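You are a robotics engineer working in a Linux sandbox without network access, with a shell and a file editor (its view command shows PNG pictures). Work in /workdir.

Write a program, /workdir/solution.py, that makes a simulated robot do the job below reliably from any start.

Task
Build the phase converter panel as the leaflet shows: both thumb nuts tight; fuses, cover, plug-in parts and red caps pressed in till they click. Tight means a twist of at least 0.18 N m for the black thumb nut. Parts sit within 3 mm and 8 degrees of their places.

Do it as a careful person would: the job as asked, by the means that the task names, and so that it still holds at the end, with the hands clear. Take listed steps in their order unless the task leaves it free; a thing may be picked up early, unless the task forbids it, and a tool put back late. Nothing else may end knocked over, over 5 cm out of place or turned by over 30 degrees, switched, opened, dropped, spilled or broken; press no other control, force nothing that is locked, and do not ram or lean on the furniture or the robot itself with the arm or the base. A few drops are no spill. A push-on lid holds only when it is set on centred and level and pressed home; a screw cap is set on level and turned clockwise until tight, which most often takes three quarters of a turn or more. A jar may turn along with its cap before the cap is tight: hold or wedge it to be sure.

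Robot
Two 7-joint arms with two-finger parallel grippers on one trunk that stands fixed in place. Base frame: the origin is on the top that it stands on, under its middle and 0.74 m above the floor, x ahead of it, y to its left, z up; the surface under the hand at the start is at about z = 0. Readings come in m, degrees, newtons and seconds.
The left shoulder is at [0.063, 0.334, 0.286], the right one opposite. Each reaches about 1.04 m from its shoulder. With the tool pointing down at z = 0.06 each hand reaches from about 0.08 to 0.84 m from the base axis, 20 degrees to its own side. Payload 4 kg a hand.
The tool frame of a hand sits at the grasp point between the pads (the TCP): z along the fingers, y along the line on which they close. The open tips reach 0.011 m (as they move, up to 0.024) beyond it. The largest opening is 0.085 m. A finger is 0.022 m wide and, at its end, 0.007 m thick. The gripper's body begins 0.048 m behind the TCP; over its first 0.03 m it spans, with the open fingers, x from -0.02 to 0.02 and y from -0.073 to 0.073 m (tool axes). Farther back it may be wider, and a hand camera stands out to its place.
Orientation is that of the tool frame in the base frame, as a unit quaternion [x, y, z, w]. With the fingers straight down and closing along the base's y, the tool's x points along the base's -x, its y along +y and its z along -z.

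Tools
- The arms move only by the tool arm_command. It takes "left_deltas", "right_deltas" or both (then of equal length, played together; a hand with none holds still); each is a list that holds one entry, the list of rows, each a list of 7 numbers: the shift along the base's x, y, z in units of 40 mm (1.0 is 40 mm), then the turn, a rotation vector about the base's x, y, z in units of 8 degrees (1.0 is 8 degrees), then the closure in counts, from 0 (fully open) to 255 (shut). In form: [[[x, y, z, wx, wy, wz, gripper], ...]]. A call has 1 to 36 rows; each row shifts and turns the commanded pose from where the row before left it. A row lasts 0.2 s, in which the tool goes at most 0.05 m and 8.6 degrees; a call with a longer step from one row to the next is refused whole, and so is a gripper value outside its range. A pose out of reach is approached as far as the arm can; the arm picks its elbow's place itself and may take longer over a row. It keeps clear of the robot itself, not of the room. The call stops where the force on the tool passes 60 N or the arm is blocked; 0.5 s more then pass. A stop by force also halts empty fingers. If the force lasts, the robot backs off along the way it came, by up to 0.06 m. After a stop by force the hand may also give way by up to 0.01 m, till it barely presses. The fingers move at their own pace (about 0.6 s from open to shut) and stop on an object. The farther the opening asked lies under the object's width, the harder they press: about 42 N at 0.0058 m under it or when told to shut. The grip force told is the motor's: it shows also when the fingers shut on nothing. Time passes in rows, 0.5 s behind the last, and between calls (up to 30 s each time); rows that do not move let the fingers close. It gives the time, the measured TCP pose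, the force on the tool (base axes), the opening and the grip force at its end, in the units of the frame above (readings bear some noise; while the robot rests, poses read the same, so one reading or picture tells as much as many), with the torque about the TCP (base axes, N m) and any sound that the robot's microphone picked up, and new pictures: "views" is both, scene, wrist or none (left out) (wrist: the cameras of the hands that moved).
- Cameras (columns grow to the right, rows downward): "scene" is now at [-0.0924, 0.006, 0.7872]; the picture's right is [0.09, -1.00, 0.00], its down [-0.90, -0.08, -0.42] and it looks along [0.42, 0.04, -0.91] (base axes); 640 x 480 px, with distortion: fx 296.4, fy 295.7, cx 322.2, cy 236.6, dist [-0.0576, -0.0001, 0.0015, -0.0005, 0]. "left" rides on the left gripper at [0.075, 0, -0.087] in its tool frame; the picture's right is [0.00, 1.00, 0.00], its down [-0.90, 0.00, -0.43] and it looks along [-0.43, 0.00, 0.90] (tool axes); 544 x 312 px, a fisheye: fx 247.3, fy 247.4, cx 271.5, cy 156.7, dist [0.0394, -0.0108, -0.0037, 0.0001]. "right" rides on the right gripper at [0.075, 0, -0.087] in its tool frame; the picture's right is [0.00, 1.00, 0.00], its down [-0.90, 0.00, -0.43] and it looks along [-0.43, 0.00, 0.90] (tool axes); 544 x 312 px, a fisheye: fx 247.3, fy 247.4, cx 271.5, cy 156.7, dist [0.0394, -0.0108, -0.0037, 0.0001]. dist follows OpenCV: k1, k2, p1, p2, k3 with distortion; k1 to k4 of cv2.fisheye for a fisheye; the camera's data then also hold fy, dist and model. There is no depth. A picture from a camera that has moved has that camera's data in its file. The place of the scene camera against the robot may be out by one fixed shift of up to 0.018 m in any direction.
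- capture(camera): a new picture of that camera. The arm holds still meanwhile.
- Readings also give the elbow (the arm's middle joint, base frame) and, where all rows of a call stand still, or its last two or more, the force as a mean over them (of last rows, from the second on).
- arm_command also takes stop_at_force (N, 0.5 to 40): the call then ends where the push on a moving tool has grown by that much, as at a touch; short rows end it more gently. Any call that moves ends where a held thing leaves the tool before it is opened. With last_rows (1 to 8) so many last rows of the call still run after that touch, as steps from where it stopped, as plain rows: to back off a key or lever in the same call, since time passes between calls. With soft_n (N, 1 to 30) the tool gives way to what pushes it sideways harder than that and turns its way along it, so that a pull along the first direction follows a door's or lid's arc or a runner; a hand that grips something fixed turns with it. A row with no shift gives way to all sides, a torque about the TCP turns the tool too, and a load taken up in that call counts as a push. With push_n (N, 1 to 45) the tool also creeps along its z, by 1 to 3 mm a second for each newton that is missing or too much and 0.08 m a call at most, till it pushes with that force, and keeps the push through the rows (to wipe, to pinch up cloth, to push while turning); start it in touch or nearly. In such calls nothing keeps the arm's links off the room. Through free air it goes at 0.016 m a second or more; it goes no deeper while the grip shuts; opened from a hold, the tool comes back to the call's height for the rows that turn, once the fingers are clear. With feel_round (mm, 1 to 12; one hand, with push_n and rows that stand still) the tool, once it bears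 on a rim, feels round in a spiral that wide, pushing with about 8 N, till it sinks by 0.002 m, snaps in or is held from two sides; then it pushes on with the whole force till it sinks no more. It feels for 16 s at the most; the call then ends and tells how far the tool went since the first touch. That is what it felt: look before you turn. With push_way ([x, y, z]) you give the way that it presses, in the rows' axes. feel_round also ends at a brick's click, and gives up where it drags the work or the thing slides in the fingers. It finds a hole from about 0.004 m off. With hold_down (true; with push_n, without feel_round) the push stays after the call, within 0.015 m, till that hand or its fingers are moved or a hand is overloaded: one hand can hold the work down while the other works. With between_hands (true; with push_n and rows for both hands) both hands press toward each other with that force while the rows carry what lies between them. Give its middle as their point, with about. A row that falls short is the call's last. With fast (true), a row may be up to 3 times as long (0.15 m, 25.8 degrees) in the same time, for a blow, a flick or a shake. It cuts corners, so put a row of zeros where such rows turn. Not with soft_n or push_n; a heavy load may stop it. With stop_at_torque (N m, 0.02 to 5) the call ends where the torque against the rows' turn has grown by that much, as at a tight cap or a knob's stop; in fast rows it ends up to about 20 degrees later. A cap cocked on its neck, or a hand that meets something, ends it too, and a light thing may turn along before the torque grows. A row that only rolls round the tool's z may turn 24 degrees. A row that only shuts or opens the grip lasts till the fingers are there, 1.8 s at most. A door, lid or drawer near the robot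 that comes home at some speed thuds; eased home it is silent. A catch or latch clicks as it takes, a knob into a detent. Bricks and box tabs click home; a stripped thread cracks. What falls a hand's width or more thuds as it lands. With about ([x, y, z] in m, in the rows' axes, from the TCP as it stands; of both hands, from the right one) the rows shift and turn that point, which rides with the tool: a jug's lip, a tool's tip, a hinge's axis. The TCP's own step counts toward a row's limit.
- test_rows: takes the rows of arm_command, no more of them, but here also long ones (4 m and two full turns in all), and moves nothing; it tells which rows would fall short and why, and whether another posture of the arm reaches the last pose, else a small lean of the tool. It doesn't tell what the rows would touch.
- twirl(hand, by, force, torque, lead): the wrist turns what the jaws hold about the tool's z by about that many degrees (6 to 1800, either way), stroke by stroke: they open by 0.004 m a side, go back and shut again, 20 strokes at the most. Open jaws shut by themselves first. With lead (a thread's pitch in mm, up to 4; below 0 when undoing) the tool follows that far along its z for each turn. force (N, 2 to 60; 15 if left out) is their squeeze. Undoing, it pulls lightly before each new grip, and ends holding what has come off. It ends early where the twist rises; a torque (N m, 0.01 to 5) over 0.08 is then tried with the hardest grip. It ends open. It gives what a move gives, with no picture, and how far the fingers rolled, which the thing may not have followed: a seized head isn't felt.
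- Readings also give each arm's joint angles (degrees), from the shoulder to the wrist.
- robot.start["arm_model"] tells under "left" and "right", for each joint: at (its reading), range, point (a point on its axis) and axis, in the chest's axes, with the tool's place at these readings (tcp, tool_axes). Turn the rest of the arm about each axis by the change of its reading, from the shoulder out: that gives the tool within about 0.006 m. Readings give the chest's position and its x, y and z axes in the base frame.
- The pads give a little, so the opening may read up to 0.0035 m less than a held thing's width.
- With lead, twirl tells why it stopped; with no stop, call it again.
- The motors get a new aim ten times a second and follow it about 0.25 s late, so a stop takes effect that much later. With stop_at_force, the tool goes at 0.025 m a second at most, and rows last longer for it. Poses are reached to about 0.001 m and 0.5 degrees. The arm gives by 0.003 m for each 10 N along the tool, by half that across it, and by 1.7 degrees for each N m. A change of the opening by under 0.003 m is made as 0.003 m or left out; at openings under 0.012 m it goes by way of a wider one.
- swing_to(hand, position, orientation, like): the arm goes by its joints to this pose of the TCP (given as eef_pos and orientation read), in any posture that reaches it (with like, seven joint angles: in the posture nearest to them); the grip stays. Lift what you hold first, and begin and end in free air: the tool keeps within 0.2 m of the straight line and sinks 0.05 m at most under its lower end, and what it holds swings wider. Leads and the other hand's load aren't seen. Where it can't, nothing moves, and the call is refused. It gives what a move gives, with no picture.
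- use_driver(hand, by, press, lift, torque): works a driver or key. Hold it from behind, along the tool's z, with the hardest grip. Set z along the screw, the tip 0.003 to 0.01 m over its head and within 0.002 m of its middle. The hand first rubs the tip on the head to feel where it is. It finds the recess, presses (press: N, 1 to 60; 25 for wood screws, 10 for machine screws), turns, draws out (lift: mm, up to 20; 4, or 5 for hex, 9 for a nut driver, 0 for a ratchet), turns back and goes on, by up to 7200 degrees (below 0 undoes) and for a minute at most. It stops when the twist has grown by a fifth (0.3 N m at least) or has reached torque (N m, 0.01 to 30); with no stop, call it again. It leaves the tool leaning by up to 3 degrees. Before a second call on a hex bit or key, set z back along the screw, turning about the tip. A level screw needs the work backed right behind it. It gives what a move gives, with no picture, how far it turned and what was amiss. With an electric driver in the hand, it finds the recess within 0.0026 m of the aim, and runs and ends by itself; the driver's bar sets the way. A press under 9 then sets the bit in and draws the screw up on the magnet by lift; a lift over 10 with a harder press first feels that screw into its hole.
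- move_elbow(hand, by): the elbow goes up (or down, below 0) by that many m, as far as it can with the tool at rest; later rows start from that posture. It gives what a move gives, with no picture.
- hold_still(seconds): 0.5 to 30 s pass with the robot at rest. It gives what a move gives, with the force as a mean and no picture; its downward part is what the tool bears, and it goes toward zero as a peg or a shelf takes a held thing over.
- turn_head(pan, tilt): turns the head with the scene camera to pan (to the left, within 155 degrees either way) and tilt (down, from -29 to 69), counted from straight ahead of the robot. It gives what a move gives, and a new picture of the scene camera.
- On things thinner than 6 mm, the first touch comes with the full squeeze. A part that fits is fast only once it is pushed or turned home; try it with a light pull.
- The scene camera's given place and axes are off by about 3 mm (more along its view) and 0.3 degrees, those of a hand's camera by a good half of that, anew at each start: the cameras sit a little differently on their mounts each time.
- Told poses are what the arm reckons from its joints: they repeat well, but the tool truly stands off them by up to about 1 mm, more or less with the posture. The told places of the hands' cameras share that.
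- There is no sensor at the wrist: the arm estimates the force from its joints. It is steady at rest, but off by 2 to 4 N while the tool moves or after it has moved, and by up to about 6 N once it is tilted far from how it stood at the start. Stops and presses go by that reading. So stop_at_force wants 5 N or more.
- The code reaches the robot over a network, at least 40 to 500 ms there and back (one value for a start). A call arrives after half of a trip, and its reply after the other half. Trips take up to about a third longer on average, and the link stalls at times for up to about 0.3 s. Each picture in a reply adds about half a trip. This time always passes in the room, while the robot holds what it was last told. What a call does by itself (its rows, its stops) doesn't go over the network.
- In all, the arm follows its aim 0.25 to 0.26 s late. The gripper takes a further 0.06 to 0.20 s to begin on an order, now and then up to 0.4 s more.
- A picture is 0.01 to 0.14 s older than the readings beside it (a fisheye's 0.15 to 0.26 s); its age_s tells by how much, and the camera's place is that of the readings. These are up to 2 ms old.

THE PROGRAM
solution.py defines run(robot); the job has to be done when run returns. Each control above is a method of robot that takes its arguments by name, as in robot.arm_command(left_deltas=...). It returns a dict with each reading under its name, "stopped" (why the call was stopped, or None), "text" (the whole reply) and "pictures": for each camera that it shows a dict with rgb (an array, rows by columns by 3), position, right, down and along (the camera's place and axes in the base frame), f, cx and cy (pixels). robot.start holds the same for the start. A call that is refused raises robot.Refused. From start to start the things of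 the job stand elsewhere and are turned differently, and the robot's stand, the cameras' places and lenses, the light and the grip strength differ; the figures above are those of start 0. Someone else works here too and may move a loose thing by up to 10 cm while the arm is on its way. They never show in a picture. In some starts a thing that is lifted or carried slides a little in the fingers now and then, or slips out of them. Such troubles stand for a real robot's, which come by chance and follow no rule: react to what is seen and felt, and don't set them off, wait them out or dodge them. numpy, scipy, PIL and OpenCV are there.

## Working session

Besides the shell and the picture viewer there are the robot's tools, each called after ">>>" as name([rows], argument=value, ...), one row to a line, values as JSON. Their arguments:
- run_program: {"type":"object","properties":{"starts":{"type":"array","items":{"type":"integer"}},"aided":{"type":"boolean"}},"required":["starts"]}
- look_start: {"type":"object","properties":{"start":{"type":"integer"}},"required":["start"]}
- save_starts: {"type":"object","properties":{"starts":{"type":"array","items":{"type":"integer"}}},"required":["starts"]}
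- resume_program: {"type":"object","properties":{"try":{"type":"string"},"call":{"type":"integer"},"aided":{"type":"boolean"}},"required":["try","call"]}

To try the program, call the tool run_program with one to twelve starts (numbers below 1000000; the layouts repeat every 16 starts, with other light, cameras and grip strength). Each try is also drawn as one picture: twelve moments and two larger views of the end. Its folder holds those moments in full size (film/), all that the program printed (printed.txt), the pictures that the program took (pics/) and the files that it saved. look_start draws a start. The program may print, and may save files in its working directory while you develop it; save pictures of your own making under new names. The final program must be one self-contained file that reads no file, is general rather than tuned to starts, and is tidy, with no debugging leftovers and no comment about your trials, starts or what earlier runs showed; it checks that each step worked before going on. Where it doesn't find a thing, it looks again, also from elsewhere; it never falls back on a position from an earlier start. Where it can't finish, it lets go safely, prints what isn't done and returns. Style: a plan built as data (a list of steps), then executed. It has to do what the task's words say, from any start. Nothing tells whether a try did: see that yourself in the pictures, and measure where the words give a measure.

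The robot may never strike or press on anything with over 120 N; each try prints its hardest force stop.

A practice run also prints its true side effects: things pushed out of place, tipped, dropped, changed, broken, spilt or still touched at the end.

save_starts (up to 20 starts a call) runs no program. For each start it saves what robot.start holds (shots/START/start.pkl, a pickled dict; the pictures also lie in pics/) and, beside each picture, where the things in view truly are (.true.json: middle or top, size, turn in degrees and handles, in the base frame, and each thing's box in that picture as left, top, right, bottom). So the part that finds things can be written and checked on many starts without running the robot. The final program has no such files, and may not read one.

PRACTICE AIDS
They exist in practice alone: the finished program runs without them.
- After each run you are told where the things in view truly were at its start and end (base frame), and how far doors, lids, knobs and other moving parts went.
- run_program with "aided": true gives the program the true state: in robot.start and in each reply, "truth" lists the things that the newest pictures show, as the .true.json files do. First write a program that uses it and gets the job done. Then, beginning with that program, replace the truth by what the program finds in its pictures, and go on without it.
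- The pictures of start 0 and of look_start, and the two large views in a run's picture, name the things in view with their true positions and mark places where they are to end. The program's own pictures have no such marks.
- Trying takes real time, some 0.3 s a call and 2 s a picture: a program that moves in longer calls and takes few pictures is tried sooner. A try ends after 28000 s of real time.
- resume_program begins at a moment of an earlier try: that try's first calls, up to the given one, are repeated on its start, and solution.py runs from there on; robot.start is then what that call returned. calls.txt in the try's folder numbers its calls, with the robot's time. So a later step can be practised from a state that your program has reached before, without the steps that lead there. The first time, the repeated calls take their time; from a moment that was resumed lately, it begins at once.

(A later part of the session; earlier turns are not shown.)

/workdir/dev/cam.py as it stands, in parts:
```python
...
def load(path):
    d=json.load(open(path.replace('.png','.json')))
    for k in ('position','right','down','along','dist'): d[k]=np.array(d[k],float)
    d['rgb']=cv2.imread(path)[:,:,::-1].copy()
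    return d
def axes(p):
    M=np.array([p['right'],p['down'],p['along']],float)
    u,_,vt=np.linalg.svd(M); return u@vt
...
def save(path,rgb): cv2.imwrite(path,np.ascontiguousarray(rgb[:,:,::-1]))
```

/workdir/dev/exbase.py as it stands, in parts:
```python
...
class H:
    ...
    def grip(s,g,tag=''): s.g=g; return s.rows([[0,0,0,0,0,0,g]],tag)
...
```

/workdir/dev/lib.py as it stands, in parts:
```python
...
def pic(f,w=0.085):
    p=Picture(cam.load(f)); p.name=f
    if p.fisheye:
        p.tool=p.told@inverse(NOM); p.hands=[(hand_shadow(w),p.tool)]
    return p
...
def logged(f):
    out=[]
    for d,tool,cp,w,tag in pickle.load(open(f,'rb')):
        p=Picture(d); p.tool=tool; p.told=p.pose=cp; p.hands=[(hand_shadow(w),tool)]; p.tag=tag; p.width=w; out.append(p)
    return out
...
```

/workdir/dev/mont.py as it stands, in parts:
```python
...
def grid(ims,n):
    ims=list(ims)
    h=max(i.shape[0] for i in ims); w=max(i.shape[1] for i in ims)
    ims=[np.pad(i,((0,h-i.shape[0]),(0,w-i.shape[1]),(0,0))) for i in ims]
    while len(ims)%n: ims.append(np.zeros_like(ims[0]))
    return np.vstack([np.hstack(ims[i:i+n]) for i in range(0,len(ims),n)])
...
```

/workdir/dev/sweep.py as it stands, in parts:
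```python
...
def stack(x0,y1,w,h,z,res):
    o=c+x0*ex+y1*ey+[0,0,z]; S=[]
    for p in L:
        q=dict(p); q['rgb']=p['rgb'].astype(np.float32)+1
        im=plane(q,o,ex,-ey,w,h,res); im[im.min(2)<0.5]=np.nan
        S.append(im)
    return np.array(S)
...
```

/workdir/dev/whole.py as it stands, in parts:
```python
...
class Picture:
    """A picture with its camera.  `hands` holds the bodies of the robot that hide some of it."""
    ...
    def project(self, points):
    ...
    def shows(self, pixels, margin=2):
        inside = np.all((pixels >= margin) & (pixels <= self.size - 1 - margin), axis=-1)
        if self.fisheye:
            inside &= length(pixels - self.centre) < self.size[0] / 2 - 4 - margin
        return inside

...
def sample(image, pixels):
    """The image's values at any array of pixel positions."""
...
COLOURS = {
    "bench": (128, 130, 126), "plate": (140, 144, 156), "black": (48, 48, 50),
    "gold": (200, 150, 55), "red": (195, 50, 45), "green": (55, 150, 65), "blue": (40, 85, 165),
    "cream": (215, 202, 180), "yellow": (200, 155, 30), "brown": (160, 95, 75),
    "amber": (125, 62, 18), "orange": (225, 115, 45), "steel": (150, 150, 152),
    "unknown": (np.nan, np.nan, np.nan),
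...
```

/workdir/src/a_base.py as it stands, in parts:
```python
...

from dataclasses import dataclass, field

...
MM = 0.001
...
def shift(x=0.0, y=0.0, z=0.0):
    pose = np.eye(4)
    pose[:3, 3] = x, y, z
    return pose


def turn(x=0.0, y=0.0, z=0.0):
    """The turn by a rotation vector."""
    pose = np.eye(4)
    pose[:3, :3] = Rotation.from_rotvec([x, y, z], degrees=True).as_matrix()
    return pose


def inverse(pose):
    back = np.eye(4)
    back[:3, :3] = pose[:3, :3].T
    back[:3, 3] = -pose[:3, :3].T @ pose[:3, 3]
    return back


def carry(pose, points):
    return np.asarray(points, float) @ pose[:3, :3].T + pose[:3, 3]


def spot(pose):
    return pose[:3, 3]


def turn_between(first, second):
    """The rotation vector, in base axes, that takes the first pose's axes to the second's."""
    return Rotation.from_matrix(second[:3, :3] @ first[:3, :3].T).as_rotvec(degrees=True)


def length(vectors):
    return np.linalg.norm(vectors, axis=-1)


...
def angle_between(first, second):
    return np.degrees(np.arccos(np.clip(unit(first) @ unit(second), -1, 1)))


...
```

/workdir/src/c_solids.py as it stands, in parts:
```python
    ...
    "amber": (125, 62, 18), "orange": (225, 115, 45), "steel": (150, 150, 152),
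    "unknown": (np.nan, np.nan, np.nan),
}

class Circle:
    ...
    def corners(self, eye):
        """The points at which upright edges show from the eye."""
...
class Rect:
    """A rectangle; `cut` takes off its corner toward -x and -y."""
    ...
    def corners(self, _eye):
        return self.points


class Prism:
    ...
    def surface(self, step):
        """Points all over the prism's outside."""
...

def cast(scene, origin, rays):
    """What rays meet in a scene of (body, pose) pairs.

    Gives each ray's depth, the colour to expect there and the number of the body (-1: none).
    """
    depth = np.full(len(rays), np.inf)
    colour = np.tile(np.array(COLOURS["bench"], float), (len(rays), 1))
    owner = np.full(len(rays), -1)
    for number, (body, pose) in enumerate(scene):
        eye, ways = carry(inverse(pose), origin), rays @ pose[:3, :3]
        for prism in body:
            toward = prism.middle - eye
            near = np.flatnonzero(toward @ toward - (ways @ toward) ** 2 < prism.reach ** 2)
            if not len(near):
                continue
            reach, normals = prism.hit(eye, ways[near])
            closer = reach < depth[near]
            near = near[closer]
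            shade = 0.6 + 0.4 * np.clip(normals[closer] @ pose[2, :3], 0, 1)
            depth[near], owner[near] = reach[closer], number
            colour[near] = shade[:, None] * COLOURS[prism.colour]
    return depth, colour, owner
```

View /workdir/pics/a.png

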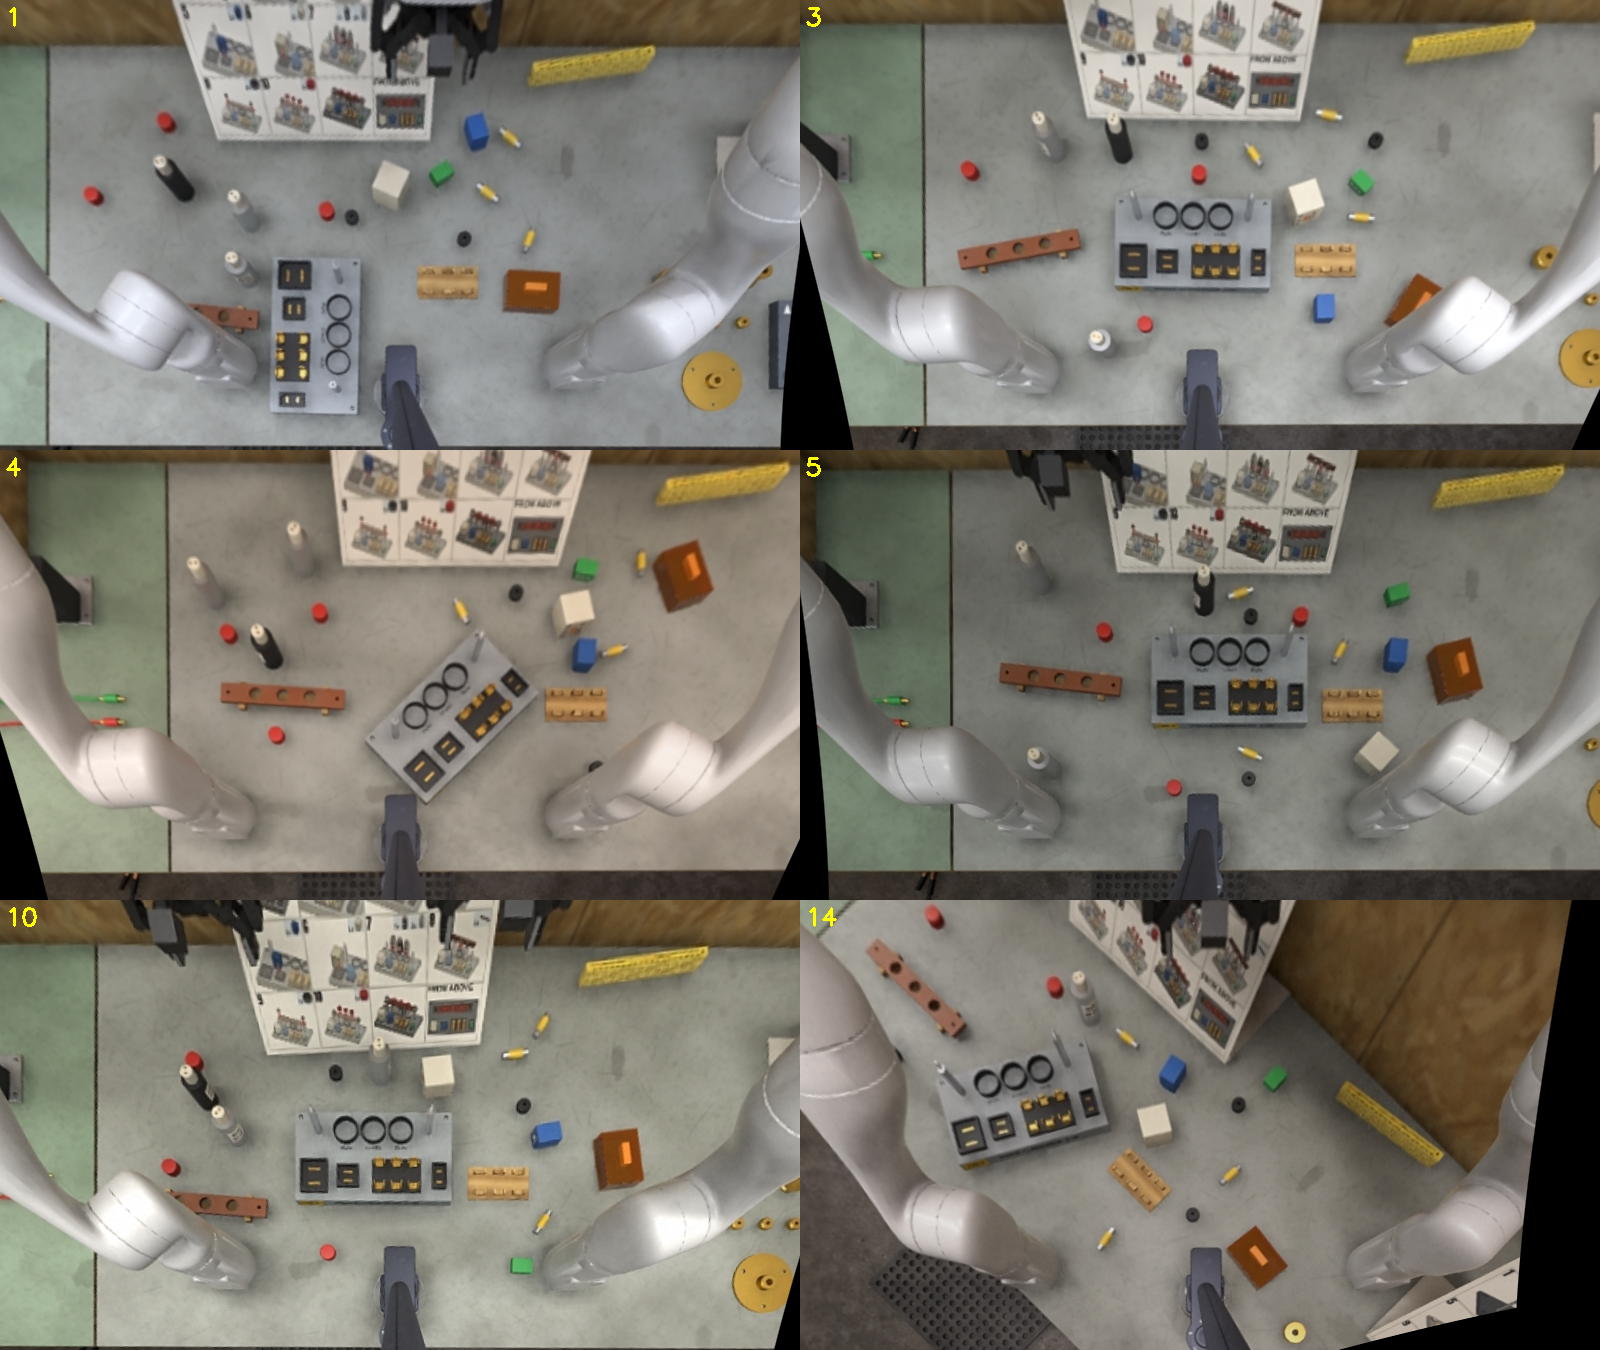

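```bash
cd /workdir/dev && python - <<'E'
from lib import *
for s in range(16):
    T={}
    for f in glob.glob(f'/workdir/shots/{s}/pics/*.true.json'):
        for t in json.load(open(f))['things']: T[(t['name'],tuple(t['centre']))]=t
    print(s,len(T),[(n[:12],c) for (n,c),t in T.items() if (t['foot_top_z'][0]>0.001 and 'strap' not in n) or 'chassis' in n], [t['yaw'] for t in T.values() if 'chassis' in t['name']], set(n for n,c in T)-{'panel chassis','run capacitor','start capacitor','brown clamp strap','red terminal cap','black thumb nut','white contactor','blue start relay','green terminal block','cartridge fuse'})
for f in sorted(glob.glob('/workdir/runs/*/*.pkl')):
    try:
        L=pickle.load(open(f,'rb')); print(f,len(L),' '.join(f'{i}:{l[4]}' for i,l in enumerate(L) if l[4]))
    except Exception as e: print(f,'?')
E
ls ../runs ../runs/014*
```

```text
0 16 [('panel chassi', (0.227, 0.116, 0.056))] [170.0] set()
1 16 [('panel chassi', (0.112, 0.163, 0.056))] [179.0] set()
2 16 [('panel chassi', (0.247, 0.103, 0.056))] [-122.0] set()
3 16 [('panel chassi', (0.298, 0.017, 0.056))] [-91.0] set()
4 16 [('panel chassi', (0.242, -0.098, 0.056))] [-46.0] set()
5 16 [('panel chassi', (0.315, -0.05, 0.056))] [-90.0] set()
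6 16 [('panel chassi', (0.29, 0.094, 0.056))] [-96.0] set()
7 16 [('panel chassi', (0.317, -0.047, 0.056))] [-89.0] set()
8 16 [('panel chassi', (0.322, -0.001, 0.056))] [-89.0] set()
9 16 [('panel chassi', (0.181, 0.017, 0.056))] [-82.0] set()
10 16 [('panel chassi', (0.265, 0.05, 0.056))] [-90.0] set()
11 16 [('panel chassi', (0.252, -0.062, 0.056))] [-90.0] set()
12 16 [('panel chassi', (0.315, -0.1, 0.056))] [-90.0] set()
13 16 [('panel chassi', (0.315, 0.2, 0.056))] [-90.0] set()
14 16 [('panel chassi', (0.372, 0.35, 0.056))] [-75.0] set()
15 16 [('panel chassi', (0.242, 0.08, 0.056))] [15.0] set()
/workdir/runs/010_start8/right.pkl 18 4:cover 5:cover held 6:cover over 7:cover in 8:cover done 9:green 10:green 11:green 12:relay 13:relay 14:relay 15:contactor 16:contactor 17:contactor
/workdir/runs/011_start8/right.pkl 24 0:green label 1:green leaned held 2:green turned 3:green standing 4:green held 5:green over 6:green in 7:green done 8:relay label 9:relay leaned held 10:relay turned 11:relay standing 12:relay held 13:relay over 14:relay in 15:relay done 16:contactor label 17:contactor leaned held 18:contactor turned 19:contactor standing 20:contactor held 21:contactor over 22:contactor in 23:contactor done
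/workdir/runs/012_start8/left.pkl 19 4:steel 5:held 6:over 7:in 8:done 9:black 10:held 11:over 12:in 13:done 14:steel 15:held 16:over 17:in 18:done
/workdir/runs/012_start8/right.pkl 9 0:cont 1:contactor label 2:contactor leaned held 3:turned 4:contactor standing 5:held 6:contactor over 7:contactor in 8:contactor done
/workdir/runs/013_start11/left.pkl 22 4:run cap 5:held 6:over 7:done 8:start cap 9:held 10:over 11:done 12:run cap 13:run cap 14:held 15:over 16:done 17:strap 18:strap 19:strap 20:strap 21:strap held
/workdir/runs/014_start11/left.pkl 10 0:red 1:cap 2:over 3:on 4:done 5:red 6:cap 7:over 8:on 9:done
/workdir/runs/014_start11/right.pkl 27 4:strap 5:strap 6:strap held 7:over 8:in 9:done 10:nut 11:nut 12:over 13:on 14:nut 15:done 16:nut 17:nut 18:over 19:on 20:nut 21:done 22:red 23:cap 24:over 25:on 26:done
../runs:
002_start3
003_start3
004_start3
005_start3
006_start3
007_start13
008_start0
009_start8
010_start8
011_start8
012_start8
013_start11
014_start11

../runs/014_start11:
calls.txt
film
film.png
left.pkl
pics
printed.txt
right.pkl
solution.py
```

```bash
cd /workdir/dev && python - <<'E'
from lib import *
sel=[('010_start8/right',[4,6,9,13,15]),('011_start8/right',[0,3,8,11,16,19]),('013_start11/left',[4,8,10]),('014_start11/right',[4,7,10,12,22,24])]
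ims=[]
for f,ix in sel:
    L=logged(f'/workdir/runs/{f}.pkl')
    for i in ix: 
        im=L[i].rgb.astype(np.uint8)[::-1,::-1][:, 72:472].copy(); cv2.putText(im,f'{f[:3]} {i} {L[i].tag}',(3,14),0,0.5,(255,255,0),1); ims.append(im)
save('/workdir/pics/a.png',grid(ims,4))
E
```

```text
(no output)
```

View /workdir/pics/a.png

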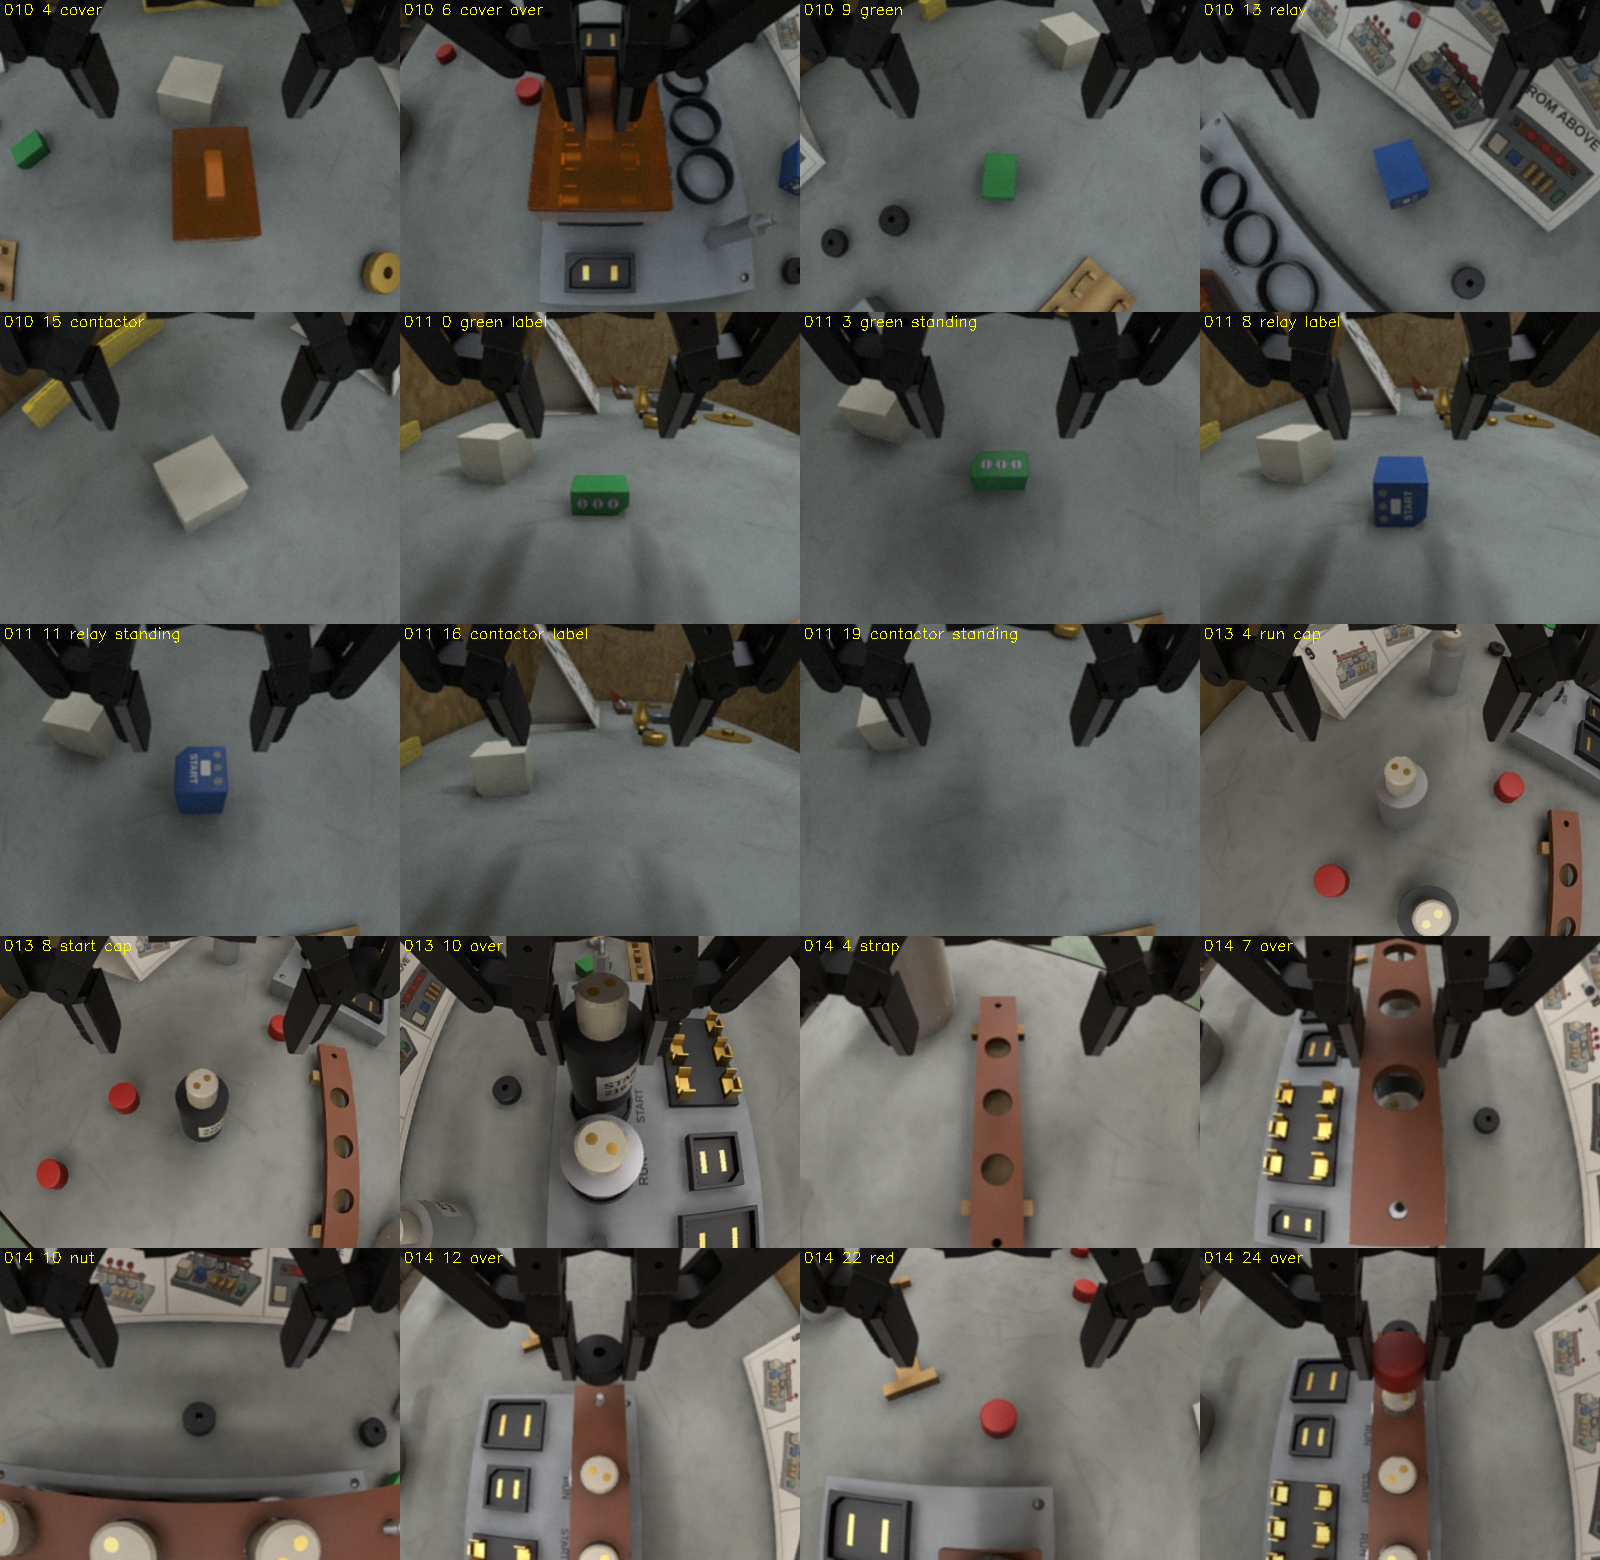

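```bash
cd /workdir && python - <<'E'
import re
s=open('src/c_solids.py').read()
s=s.replace('''    "unknown": (np.nan, np.nan, np.nan),
''','''    "grey": (148, 146, 150), "white": (215, 215, 215), "hole": (15, 15, 15),
    "unknown": (np.nan, np.nan, np.nan),
''')
s=s.replace('''def cast(scene, origin, rays):''','''def skin(body, step):
    return np.concatenate([prism.surface(step) for prism in body])


def cast(scene, origin, rays):''')
open('src/c_solids.py','w').write(s)
E
cat > src/d_models.py <<'E'
# ---------------------------------------------------------------------------------------------
# The hand
# ---------------------------------------------------------------------------------------------

CAMERA_MOUNT = shift(0.075, 0, -0.0875) @ turn(y=-25.6) @ turn(z=90)
FULL_OPENING = 0.085


def tip_reach(width):
    """How far the fingers' tips lie beyond the TCP at an opening."""
    return np.sqrt(0.0575 ** 2 - (width / 2 - 0.0055) ** 2) - 0.033


def hand_shadow(width):
    """The fingers as they hide things from the hand's own camera, drawn a little large."""
    half, tip = width / 2 / MM, tip_reach(width) / MM
    body = [Prism(Rect(42, 90), -110, -46, "unknown")]
    for side in (-1, 1):
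        body += [Prism(Rect(25, 10, 0, side * (half + 3.8)), tip - 42, tip + 1.5, "unknown"),
                 Prism(Rect(19, 8, 0, side * (half + 11)), tip - 42, tip - 3, "unknown"),
                 Prism(Rect(34, 36, 0, side * (half + 16)), tip - 62, tip - 37, "unknown"),
                 Prism(Rect(42, 70, 0, side * 42), -110, tip - 54, "unknown")]
    return body


def hand_boxes(narrow, wide):
    """The room that the hand needs between two openings, as (low, high) corners in the tool's frame.

    The first four boxes are the fingers.
    """
    inner, outer = narrow / 2 / MM, wide / 2 / MM
    tip, root = tip_reach(narrow) / MM, tip_reach(narrow) / MM - 42
    fingers = [[(-11, inner, root), (11, outer + 8, tip)], [(-9, inner, root), (9, outer + 14, tip - 6)]]
    mirrored = [[(a, -e, c), (d, -b, f)] for (a, b, c), (d, e, f) in fingers]
    return MM * np.array(fingers + mirrored + [
        [(-19, -outer - 33, -60), (19, outer + 33, root)],
        [(-23, -75, -82), (23, 75, -45)],
        [(-57, -42, -128), (42, 42, -75)],
        [(40, -19, -120), (101, 19, -74)],
        [(-52, -52, -200), (87, 52, -118)]])


def box_gaps(boxes, points):
    """Each point's distance from the nearest of some boxes (below 0: inside)."""
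    beyond = np.maximum(boxes[:, None, 0] - points, points - boxes[:, None, 1])
    return (length(np.maximum(beyond, 0)) + np.minimum(beyond.max(axis=2), 0)).min(axis=0)


# ---------------------------------------------------------------------------------------------
# The parts.  Each stands on z = 0 of its own frame as it does on the chassis; a fuse lies along z.
# ---------------------------------------------------------------------------------------------

X, Y, Z = np.eye(3)
HOLD_ANGLES = np.add.outer(np.arange(0, 360, 90), [0, 15, 30, 42, 48, 60, 75]).ravel()
MOST_LEAN = 48.5


@dataclass
class Grip:
    """A block of a part that the fingers may close on (mm), along any of some axes."""
    size: tuple
    centre: tuple
    across: tuple
    seats: bool = False  # whether the part can be set in its place when held here from above
    rank: float = 0.0  # higher for grips that are less firm


@dataclass(eq=False)
class Hold:
    """The tool's pose in a part's frame, and the part's width between the fingers."""
    pose: np.ndarray
    width: float
    seats: bool
    rank: float


@dataclass(eq=False)
class Kind:
    name: str
    body: list
    tint: str  # the colour by which it is found
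    ups: tuple  # its axes that may point up when it rests; the first does so on the chassis
    turns: list  # the turns that leave it as it is
    grips: list

    def __post_init__(self):
        self.points = skin(self.body, 4 * MM)
        self.corners = np.array([self.points.min(axis=0), self.points.max(axis=0)])
        self.middle = self.corners.mean(axis=0)
        self.radius = length(self.points - self.middle).max()
        self.round = len(self.turns) > 2

    def resting(self, up, x, y, yaw=0.0, floor=0.0):
        """The pose with an axis upward, the middle over a point and the foot on a floor."""
        axis = np.cross(up, Z) if abs(up[2]) < 0.5 else X
        tip = turn(*axis * angle_between(up, Z))
        height = floor + abs((self.corners[1] - self.middle) @ up)
        return shift(x, y, height) @ turn(z=yaw) @ tip @ shift(*-self.middle)

    def up_at(self, pose):
        return max(self.ups, key=lambda up: pose[2, :3] @ up)

    def foot_at(self, pose):
        return (self.points @ pose[2, :3]).min() + pose[2, 3]

    @cached_property
    def holds(self):
        found = [self._hold(grip, across, angle) for grip in self.grips
                 for across in grip.across for angle in HOLD_ANGLES]
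        found = [hold for hold in found if hold]
        flipped = [replace(hold, pose=hold.pose @ turn(z=180)) for hold in found]
        return found + flipped if len(self.turns) == 1 else found

    def _hold(self, grip, across, angle):
        """The deepest hold from one direction that leaves the tips clear of the bench."""
        way = carry(turn(*across * angle), np.roll(across, 1))
        half, width = np.array(grip.size) / 2 * MM, np.dot(grip.size, across) * MM
        pose = np.eye(4)
        pose[:3, :3] = np.column_stack([np.cross(across, way), across, way])
        leans = [(up, angle_between(-up, way)) for up in self.ups]
        leans = [(up, lean) for up, lean in leans if lean < MOST_LEAN and abs(up @ across) < 0.5]
        for depth in (12, 8, 4, 0, -4) if leans else ():
            tip = depth * MM * way
            for up, lean in leans:
                least = (1.8 + 11 * np.sin(np.radians(lean))) * MM - abs(half @ up)
                tip = tip + max(0, least - tip @ up) * up
            pose[:3, 3] = np.array(grip.centre) * MM + tip - tip_reach(width) * way
            if box_gaps(hand_boxes(width, width)[4:], carry(inverse(pose), self.points)).min() > MM:
                return Hold(pose, width, grip.seats and way @ self.ups[0] < -0.999, grip.rank)
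        return None


def plug_in(name, width, depth, height, colour, label):
    """A block with one cut edge as its key and a label on top."""
    body = [Prism(Rect(width, depth, cut=8), 0, height, colour)]
    body += [Prism(outline, height, height + 0.2, paint) for outline, paint in label]
    size = width, depth, height
    grips = [Grip(size, (0, 0, height / 2), (X, Y, Z)),
             Grip((width, depth, height - 10), (0, 0, height / 2 + 5), (X, Y), seats=True)]
    return Kind(name, body, colour, (Z, X, -X, Y, -Y, -Z), [np.eye(4)], grips)


def capacitor(name, colour):
    body = [Prism(Circle(20), 0, 66, colour), Prism(Circle(11), 66, 86.5, "cream")]
    return Kind(name, body, "cream", (Z, X), ROUND, [Grip((40, 40, 38), (0, 0, 47), (Y,), seats=True)])


ROUND = [turn(z=angle) for angle in range(0, 360, 15)]
TWO_WAYS = [np.eye(4), turn(z=180)]

FUSE = Kind(
    "fuse",
    [Prism(Circle(7), -14, 14, "yellow"),
     Prism(Circle(7), 14, 25.2, "steel"), Prism(Circle(7), -25.2, -14, "steel")],
    "yellow", (X,), [np.eye(4), turn(x=180)], [Grip((14, 14, 28), (0, 0, 0), (Y,), seats=True)])
COVER = Kind(
    "fuse cover",
    [Prism(Rect(100.5, 70.4), 0, 33, "amber"), Prism(Rect(40, 14), 33, 47, "orange")],
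    "amber", (Z, X, Y, -Z), TWO_WAYS,
    [Grip((40, 14, 14), (0, 0, 40), (Y,), seats=True), Grip((100, 70.4, 33), (0, 0, 16.5), (Y,), rank=3),
     Grip((30, 70.4, 33), (35, 0, 16.5), (Y,), rank=3), Grip((30, 70.4, 33), (-35, 0, 16.5), (Y,), rank=3),
     Grip((100, 70.4, 33), (0, 0, 16.5), (Z,), rank=3)])
BLOCK = plug_in("green terminal block", 20, 40, 28, "green",
                [(Circle(4, 1, y), "grey") for y in (-10.8, 0, 10.8)])
RELAY = plug_in("blue relay", 34, 34, 46, "blue",
                [(Circle(3, x, 10.3), "grey") for x in (-10, 0, 10)]
                + [(Rect(11.5, 6.5, 0, 2.2), "white"), (Rect(22, 5, 0.5, -6), "grey")])
CONTACTOR = plug_in("white contactor", 44, 54, 55, "cream",
                    [(Circle(4, x, 19), "grey") for x in (-13, 0, 13)]
                    + [(Rect(14.5, 10, 0, 4.7), "orange"), (Rect(28, 9.5, 0.5, -8.5), "grey")])
RUN_CAPACITOR = capacitor("run capacitor", "grey")
START_CAPACITOR = capacitor("start capacitor", "black")
STRAP = Kind(
    "clamp strap",
    [Prism(Rect(236, 36), 0, 8, "brown",
           [Circle(11.7, x) for x in (-52, 0, 52)] + [Circle(3.5, x) for x in (-104, 104)])],
    "brown", (Z,), TWO_WAYS,
    [Grip((22, 36, height), (x, 0, 8 - height / 2), (Y,), seats=True, rank=abs(x) / 40 + 16 / height)
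     for x in (-78, -26, 26, 78) for height in (16, 8)])
NUT = Kind(
    "thumb nut",
    [Prism(Circle(13.2), 4, 16, "black"), Prism(Circle(7), 0, 4, "black"),
     Prism(Circle(2.7), 16, 16.2, "hole")],
    "black", (Z, X, -Z), ROUND, [Grip((25.2, 25.2, 15), (0, 0, 8.5), (Y,), seats=True)])
CAP = Kind(
    "red cap",
    [Prism(Circle(14.7), 11, 17, "red"), Prism(Circle(14.7), 0, 11, "red", [Circle(11.5)])],
    "red", (Z, X, -Z), ROUND, [Grip((29.4, 29.4, 16), (0, 0, 9), (Y,), seats=True)])


def chassis_body():
    """Its x runs from the contactor's socket to the terminal block's, its y toward the rings."""
    body = [Prism(Rect(299, 169), 0, 30, "plate"), Prism(Rect(92.5, 62.6, 44, -40), 30, 37.7, "black")]
    body += [Prism(Circle(23.8, x, 46), 30, 42, "black", [Circle(20.7, x, 46)]) for x in (-52, 0, 52)]
    sockets = (-112, 44, 54, 22, 13.5), (-48, 34, 34, 17, 8.5), (125, 20, 40, 10, 10)
    for x, width, depth, strip, apart in sockets:
        well = Rect(width + 1.6, depth + 1.6, x, -40, cut=6)
        body += [Prism(Rect(width + 8, depth + 8, x, -40), 30, 41.6, "black", [well]),
                 Prism(Rect(width + 2, depth + 2, x, -40), 30, 33.4, "black")]
        body += [Prism(Rect(strip, 4, x, side * apart - 40), 33.4, 33.6, "gold") for side in (-1, 1)]
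    for side in (-1, 1):
        body += [Prism(Circle(6.6, side * 104, 46), 30, 96, "steel"),
                 Prism(Circle(3, side * 104, 46), 96, 112, "steel")]
        for x in (12, 44, 76):
            y = side * 20.75 - 40
            body += [Prism(Rect(13, 9.7, x, y), 37.7, 43, "gold"),
                     Prism(Rect(9.4, 2.5, x, side * 27.5 - 40), 37.7, 50.5, "gold")]
            body += [Prism(Rect(1.5, 9.7, x + jaw, y), 43, 54.4, "gold") for jaw in (-9.7, 9.7)]
    return body


CHASSIS = chassis_body()


E
sed -i 's/^from dataclasses import dataclass, field/from dataclasses import dataclass, replace\nfrom functools import cached_property/' src/a_base.py
cd dev && python - <<'E'
import time; t=time.time()
from lib import *
print(time.time()-t)
KS=[FUSE,COVER,BLOCK,RELAY,CONTACTOR,RUN_CAPACITOR,STRAP,NUT,CAP]
for k in KS:
    t=time.time(); H=k.holds
    print(k.name,len(k.points),len(H),round(time.time()-t,2),[(np.round(carry(h.pose,[0,0,tip_reach(h.width)])/MM,1).tolist(),round(h.width/MM)) for h in H if h.seats][:4])
for h in RUN_CAPACITOR.holds: print(np.round(h.pose[:3,2],2),np.round(carry(h.pose,[0,0,tip_reach(h.width)])/MM,1))
M=[]
for s in range(16):
    d=pickle.load(open(f'/workdir/shots/{s}/start.pkl','rb'))
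    for h in('left','right'):
        T=shift(*d[h+'_eef_pos']); T[:3,:3]=Rotation.from_quat(d[h+'_orientation']).as_matrix()
        m=inverse(CAMERA_MOUNT)@inverse(T)@Picture(d['pictures'][h]).told; M.append([*spot(m)/MM,*turn_between(np.eye(4),m)])
print(np.round(np.mean(M,0),2),np.round(np.std(M,0),2))
print([tuple(pickle.load(open(f'/workdir/shots/{s}/start.pkl','rb'))['head pan, tilt']) for s in range(16)])
E
```

```text
0.26190710067749023
fuse 288 9 0.0 [([-5.2, 0.0, -0.0], 14)]
fuse cover 2006 65 0.28 [([0.0, 0.0, 34.8], 14)]
green terminal block 439 280 0.05 [([0.0, -0.0, 11.8], 20), ([0.0, 0.0, 11.8], 40), ([0.0, -0.0, 11.8], 20), ([0.0, 0.0, 11.8], 40)]
blue relay 721 280 0.06 [([0.0, -0.0, 16.0], 34), ([0.0, 0.0, 16.0], 34), ([0.0, -0.0, 16.0], 34), ([0.0, 0.0, 16.0], 34)]
white contactor 1321 280 0.19 [([0.0, -0.0, 20.5], 44), ([0.0, 0.0, 20.5], 54), ([0.0, -0.0, 20.5], 44), ([0.0, 0.0, 20.5], 54)]
run capacitor 911 15 0.02 [([0.0, 0.0, 47.0], 40)]
clamp strap 544 66 0.03 [([-78.0, 0.0, -6.2], 36), ([-78.0, 0.0, 1.8], 36), ([-26.0, 0.0, -6.2], 36), ([-26.0, 0.0, 1.8], 36)]
thumb nut 290 23 0.01 [([0.0, 0.0, 2.8], 25)]
red cap 275 23 0.01 [([0.0, 0.0, 2.8], 29)]
[ 0.74  0.   -0.67] [ 5.9  0.  41.6]
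[ 0.67  0.   -0.74] [ 2.7  0.  44. ]
[ 0.5   0.   -0.87] [ 0.  0. 47.]
[ 0.26  0.   -0.97] [ 0.  0. 47.]
[ 0.  0. -1.] [ 0.  0. 47.]
[-0.26  0.   -0.97] [ 1.   0.  50.9]
[-0.5   0.   -0.87] [ 0.  0. 47.]
[-0.67  0.   -0.74] [-2.7  0.  44. ]
[-0.74  0.   -0.67] [-5.9  0.  41.6]
[-0.87  0.   -0.5 ] [-10.4   0.   41. ]
[-0.97  0.   -0.26] [-11.6   0.   43.9]
[-1.  0. -0.] [-12.   0.  47.]
[-0.97  0.    0.26] [-11.6   0.   50.1]
[-0.87  0.    0.5 ] [-3.5  0.  49. ]
[-0.74  0.    0.67] [ 3.   0.  44.3]
[-0.08  0.09  0.17  0.14  0.    0.  ] [0.69 0.62 0.45 0.07 0.06 0.06]
[(5.1, 65.2), (15.3, 65.6), (12.8, 64.7), (-6.0, 67.8), (-4.5, 65.9), (-14.0, 68.8), (2.7, 66.1), (-11.1, 62.2), (-3.9, 62.6), (1.7, 64.0), (4.8, 66.1), (-8.7, 60.9), (-19.3, 60.6), (17.6, 64.2), (16.7, 60.4), (2.5, 64.2)]
```

```bash
cd /workdir && python - <<'E'
s=open('src/d_models.py').read()
s=s.replace("turn(y=-25.6)","turn(y=-25.47)")
s=s.replace("""            if box_gaps(hand_boxes(width, width)[4:], carry(inverse(pose), self.points)).min() > MM:
""","""            boxes = hand_boxes(width + 3 * MM, width + 20 * MM)
            if box_gaps(boxes, carry(inverse(pose), self.points)).min() > 0.5 * MM:
""")
open('src/d_models.py','w').write(s)
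s=open('dev/lib.py').read()
s+='''
KINDOF={'run capacitor':RUN_CAPACITOR,'start capacitor':START_CAPACITOR,'brown clamp strap':STRAP,'red terminal cap':CAP,'black thumb nut':NUT,'white contactor':CONTACTOR,'blue start relay':RELAY,'green terminal block':BLOCK,'cartridge fuse':FUSE}
def truth(s):
    T={}
    for f in glob.glob(f'/workdir/shots/{s%16}/pics/*.true.json'):
        for t in json.load(open(f))['things']: T[(t['name'],tuple(t['centre']))]=t
    return list(T.values())
def true_chassis(s):
    t=[t for t in truth(s) if 'chassis' in t['name']][0]; return shift(*t['centre'][:2])@turn(z=t['yaw'])
'''
open('dev/lib.py','w').write(s)
E
cd dev && python - <<'E'
from lib import *
import collections
S=collections.defaultdict(list)
for s in range(16):
    for c in('scene','left','right'):
        p=pic(f'/workdir/shots/{s}/pics/000_{c}.png'); tj=json.load(open(p.name.replace('.png','.true.json')))['things']
        g=np.stack(np.meshgrid(np.linspace(.12,.5,30),np.linspace(-.5,.5,60),[0]),-1).reshape(-1,3); px=p.project(g); px=px[p.shows(px)]
        v=sample(p.rgb,px); b=np.median(v,0)
        n=np.log(np.maximum(cv2.GaussianBlur(p.rgb,(0,0),0.7),4)/b); f=np.stack([n[...,0]-n[...,1],n[...,2]-n[...,1],np.log(np.exp(n).mean(2))],-1)
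        S['bench'+c[0]].append(b); w=sample(f,px); w=w[np.abs(w[:,2])<0.25]; S['noise'+c[0]].append(1.48*np.median(np.abs(w),0))
        for t in tj:
            if t['name'] not in KINDOF or 'box' not in t: continue
            l,tp,r,bt=t['box']; X0=np.array(t['centre']); X0[2]=t['foot_top_z'][1]
            if 'capac' in t['name']: X0[2]=0.082
            if 'strap' in t['name']: X0+=0.026*np.array([np.cos(np.radians(t['yaw'])),np.sin(np.radians(t['yaw'])),0])
            if 'fuse' in t['name']: X0[2]=0.009
            q=p.project(X0)
            if c=='scene': q=q+np.array([(l+r)/2,(tp+bt)/2])-p.project(np.array(t['centre']))-0.5
            if p.shows(q,5): S[t['name']+' '+('s' if c=='scene' else 'h')].append(sample(f,q[None])[0])
for k in sorted(S):
    a=np.array(S[k]); print(f'{k:24s}',len(a),*[np.round(np.percentile(a[:,i],[3,20,50,80,97]),2).tolist() for i in range(3)])
E
```

```text
benchl                   16 [95.44, 114.42, 122.1, 138.67, 162.62] [95.92, 110.19, 117.29, 143.41, 157.99] [92.47, 98.89, 108.58, 140.04, 148.91]
benchr                   16 [103.51, 117.23, 129.08, 137.23, 154.49] [107.3, 118.19, 125.77, 135.92, 152.49] [104.0, 111.43, 117.71, 134.84, 147.94]
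benchs                   16 [106.66, 113.21, 127.88, 143.51, 147.09] [110.13, 115.98, 126.27, 140.86, 146.97] [104.88, 107.99, 121.12, 132.12, 144.47]
black thumb nut h        53 [-0.01, 0.01, 0.02, 0.06, 0.09] [0.01, 0.04, 0.06, 0.08, 0.08] [-2.1, -1.65, -1.29, -1.08, -0.71]
black thumb nut s        32 [0.01, 0.02, 0.02, 0.04, 0.06] [0.0, 0.02, 0.05, 0.07, 0.13] [-1.7, -1.57, -1.37, -1.31, -1.09]
blue start relay h       21 [-0.55, -0.51, -0.45, -0.32, -0.14] [0.24, 0.47, 0.56, 0.58, 0.59] [-0.38, -0.3, -0.2, -0.11, 0.04]
blue start relay s       16 [-0.59, -0.56, -0.52, -0.49, -0.37] [0.5, 0.56, 0.58, 0.59, 0.61] [-0.35, -0.32, -0.25, -0.16, -0.05]
brown clamp strap h      10 [0.35, 0.37, 0.38, 0.41, 0.43] [-0.19, -0.17, -0.16, -0.13, -0.12] [-0.38, -0.25, -0.19, -0.09, -0.07]
brown clamp strap s      16 [0.25, 0.46, 0.51, 0.53, 0.54] [-0.39, -0.35, -0.32, -0.26, -0.15] [-0.65, -0.42, -0.38, -0.31, -0.13]
cartridge fuse h         57 [0.13, 0.17, 0.18, 0.19, 0.2] [-1.09, -0.98, -0.86, -0.79, -0.71] [-0.08, 0.05, 0.14, 0.18, 0.28]
cartridge fuse s         48 [0.14, 0.16, 0.17, 0.18, 0.19] [-0.97, -0.88, -0.8, -0.73, -0.68] [0.05, 0.11, 0.16, 0.21, 0.32]
green terminal block h   24 [-0.85, -0.81, -0.76, -0.69, -0.55] [-0.61, -0.59, -0.56, -0.5, -0.4] [-0.34, -0.29, -0.26, -0.15, -0.08]
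green terminal block s   16 [-0.89, -0.85, -0.84, -0.81, -0.68] [-0.65, -0.64, -0.6, -0.58, -0.49] [-0.4, -0.35, -0.28, -0.23, -0.18]
noisel                   16 [0.01, 0.01, 0.01, 0.02, 0.02] [0.01, 0.01, 0.01, 0.02, 0.03] [0.07, 0.08, 0.1, 0.12, 0.13]
noiser                   16 [0.01, 0.01, 0.01, 0.01, 0.02] [0.01, 0.01, 0.01, 0.01, 0.04] [0.07, 0.08, 0.09, 0.13, 0.16]
noises                   16 [0.01, 0.01, 0.01, 0.02, 0.02] [0.01, 0.01, 0.01, 0.02, 0.02] [0.09, 0.09, 0.11, 0.11, 0.16]
red terminal cap h       63 [0.69, 0.82, 1.04, 1.16, 1.29] [-0.11, -0.08, -0.03, 0.01, 0.03] [-0.5, -0.36, -0.26, -0.15, 0.06]
red terminal cap s       47 [0.86, 1.05, 1.23, 1.27, 1.3] [-0.16, -0.11, -0.08, -0.03, 0.01] [-0.45, -0.39, -0.33, -0.21, -0.05]
run capacitor h          42 [0.01, 0.05, 0.06, 0.08, 0.12] [-0.2, -0.14, -0.1, -0.06, -0.05] [0.1, 0.26, 0.37, 0.44, 0.59]
run capacitor s          31 [0.03, 0.04, 0.05, 0.06, 0.07] [-0.11, -0.06, -0.06, -0.05, -0.03] [0.18, 0.28, 0.33, 0.38, 0.43]
start capacitor h        23 [0.01, 0.04, 0.06, 0.07, 0.09] [-0.16, -0.11, -0.08, -0.06, -0.03] [0.23, 0.3, 0.39, 0.48, 0.56]
start capacitor s        15 [0.04, 0.04, 0.05, 0.06, 0.06] [-0.1, -0.07, -0.06, -0.05, -0.04] [0.21, 0.3, 0.36, 0.39, 0.48]
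white contactor h        20 [0.02, 0.04, 0.05, 0.05, 0.06] [-0.07, -0.06, -0.05, -0.04, -0.01] [0.31, 0.38, 0.42, 0.46, 0.55]
white contactor s        16 [0.02, 0.03, 0.04, 0.05, 0.05] [-0.06, -0.06, -0.05, -0.04, -0.04] [0.31, 0.39, 0.43, 0.49, 0.55]
```

```bash
cd /workdir/dev && cat > t3.py <<'E'
from lib import *
def masks(p):
    g=np.stack(np.meshgrid(np.linspace(.1,.5,30),np.linspace(-.55,.55,60),[0]),-1).reshape(-1,3); px=p.project(g); px=px[p.shows(px)]
    b=np.median(sample(p.rgb,px),0)
    n=np.log(np.maximum(cv2.GaussianBlur(p.rgb,(0,0),0.6),4)/b); a,b,l=n[...,0]-n[...,1],n[...,2]-n[...,1],np.log(np.exp(n).mean(2))
    hue=np.degrees(np.arctan2(b,a)); ch=np.hypot(a,b)
    M={'red':(abs(hue)<15)&(ch>.4)&(l>-1.3),'brown':(abs(hue+28)<13)&(ch>.22)&(l>-1.1),'amber':(abs(hue+52)<14)&(a>.42)&(l>-1.3),'yellow':(abs(hue+80)<10)&(ch>.42)&(l>-.45),
    'green':(abs(hue+144)<20)&(ch>.42)&(l>-1.2),'blue':(abs(hue-130)<25)&(ch>.3)&(l>-1.3),'cream':(abs(hue+55)<35)&(ch<.3)&((a-b)*1.5+l>.2)&(ch>.04),'black':(l<-.7)&(ch<.3)}
    bare=(ch<.07)&(l>-.6)&(l<.28)
    out=np.full(p.rgb.shape,60,np.uint8); out[bare]=128
    for k,m in M.items(): out[m]=np.array(COLOURS[k])*(0 if k=='black' else 1.15)
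    return out
ims=[]
for n in sys.argv[1:]:
    s,c=n[:-1],dict(s='scene',l='left',r='right')[n[-1]]
    p=pic(f'/workdir/shots/{s}/pics/000_{c}.png'); m=masks(p); r=p.rgb.astype(np.uint8)
    if c=='scene': r,m=[cv2.resize(i[90:330,100:540],None,fx=1.25,fy=1.25,interpolation=0) for i in(r,m)]
    ims+=[r,m]
save('/workdir/pics/a.png',grid(ims,4))
E
python t3.py 3s 4s 10s 14s 3l 3r 4l 4r 13l 9r
```

```text
(no output)
```

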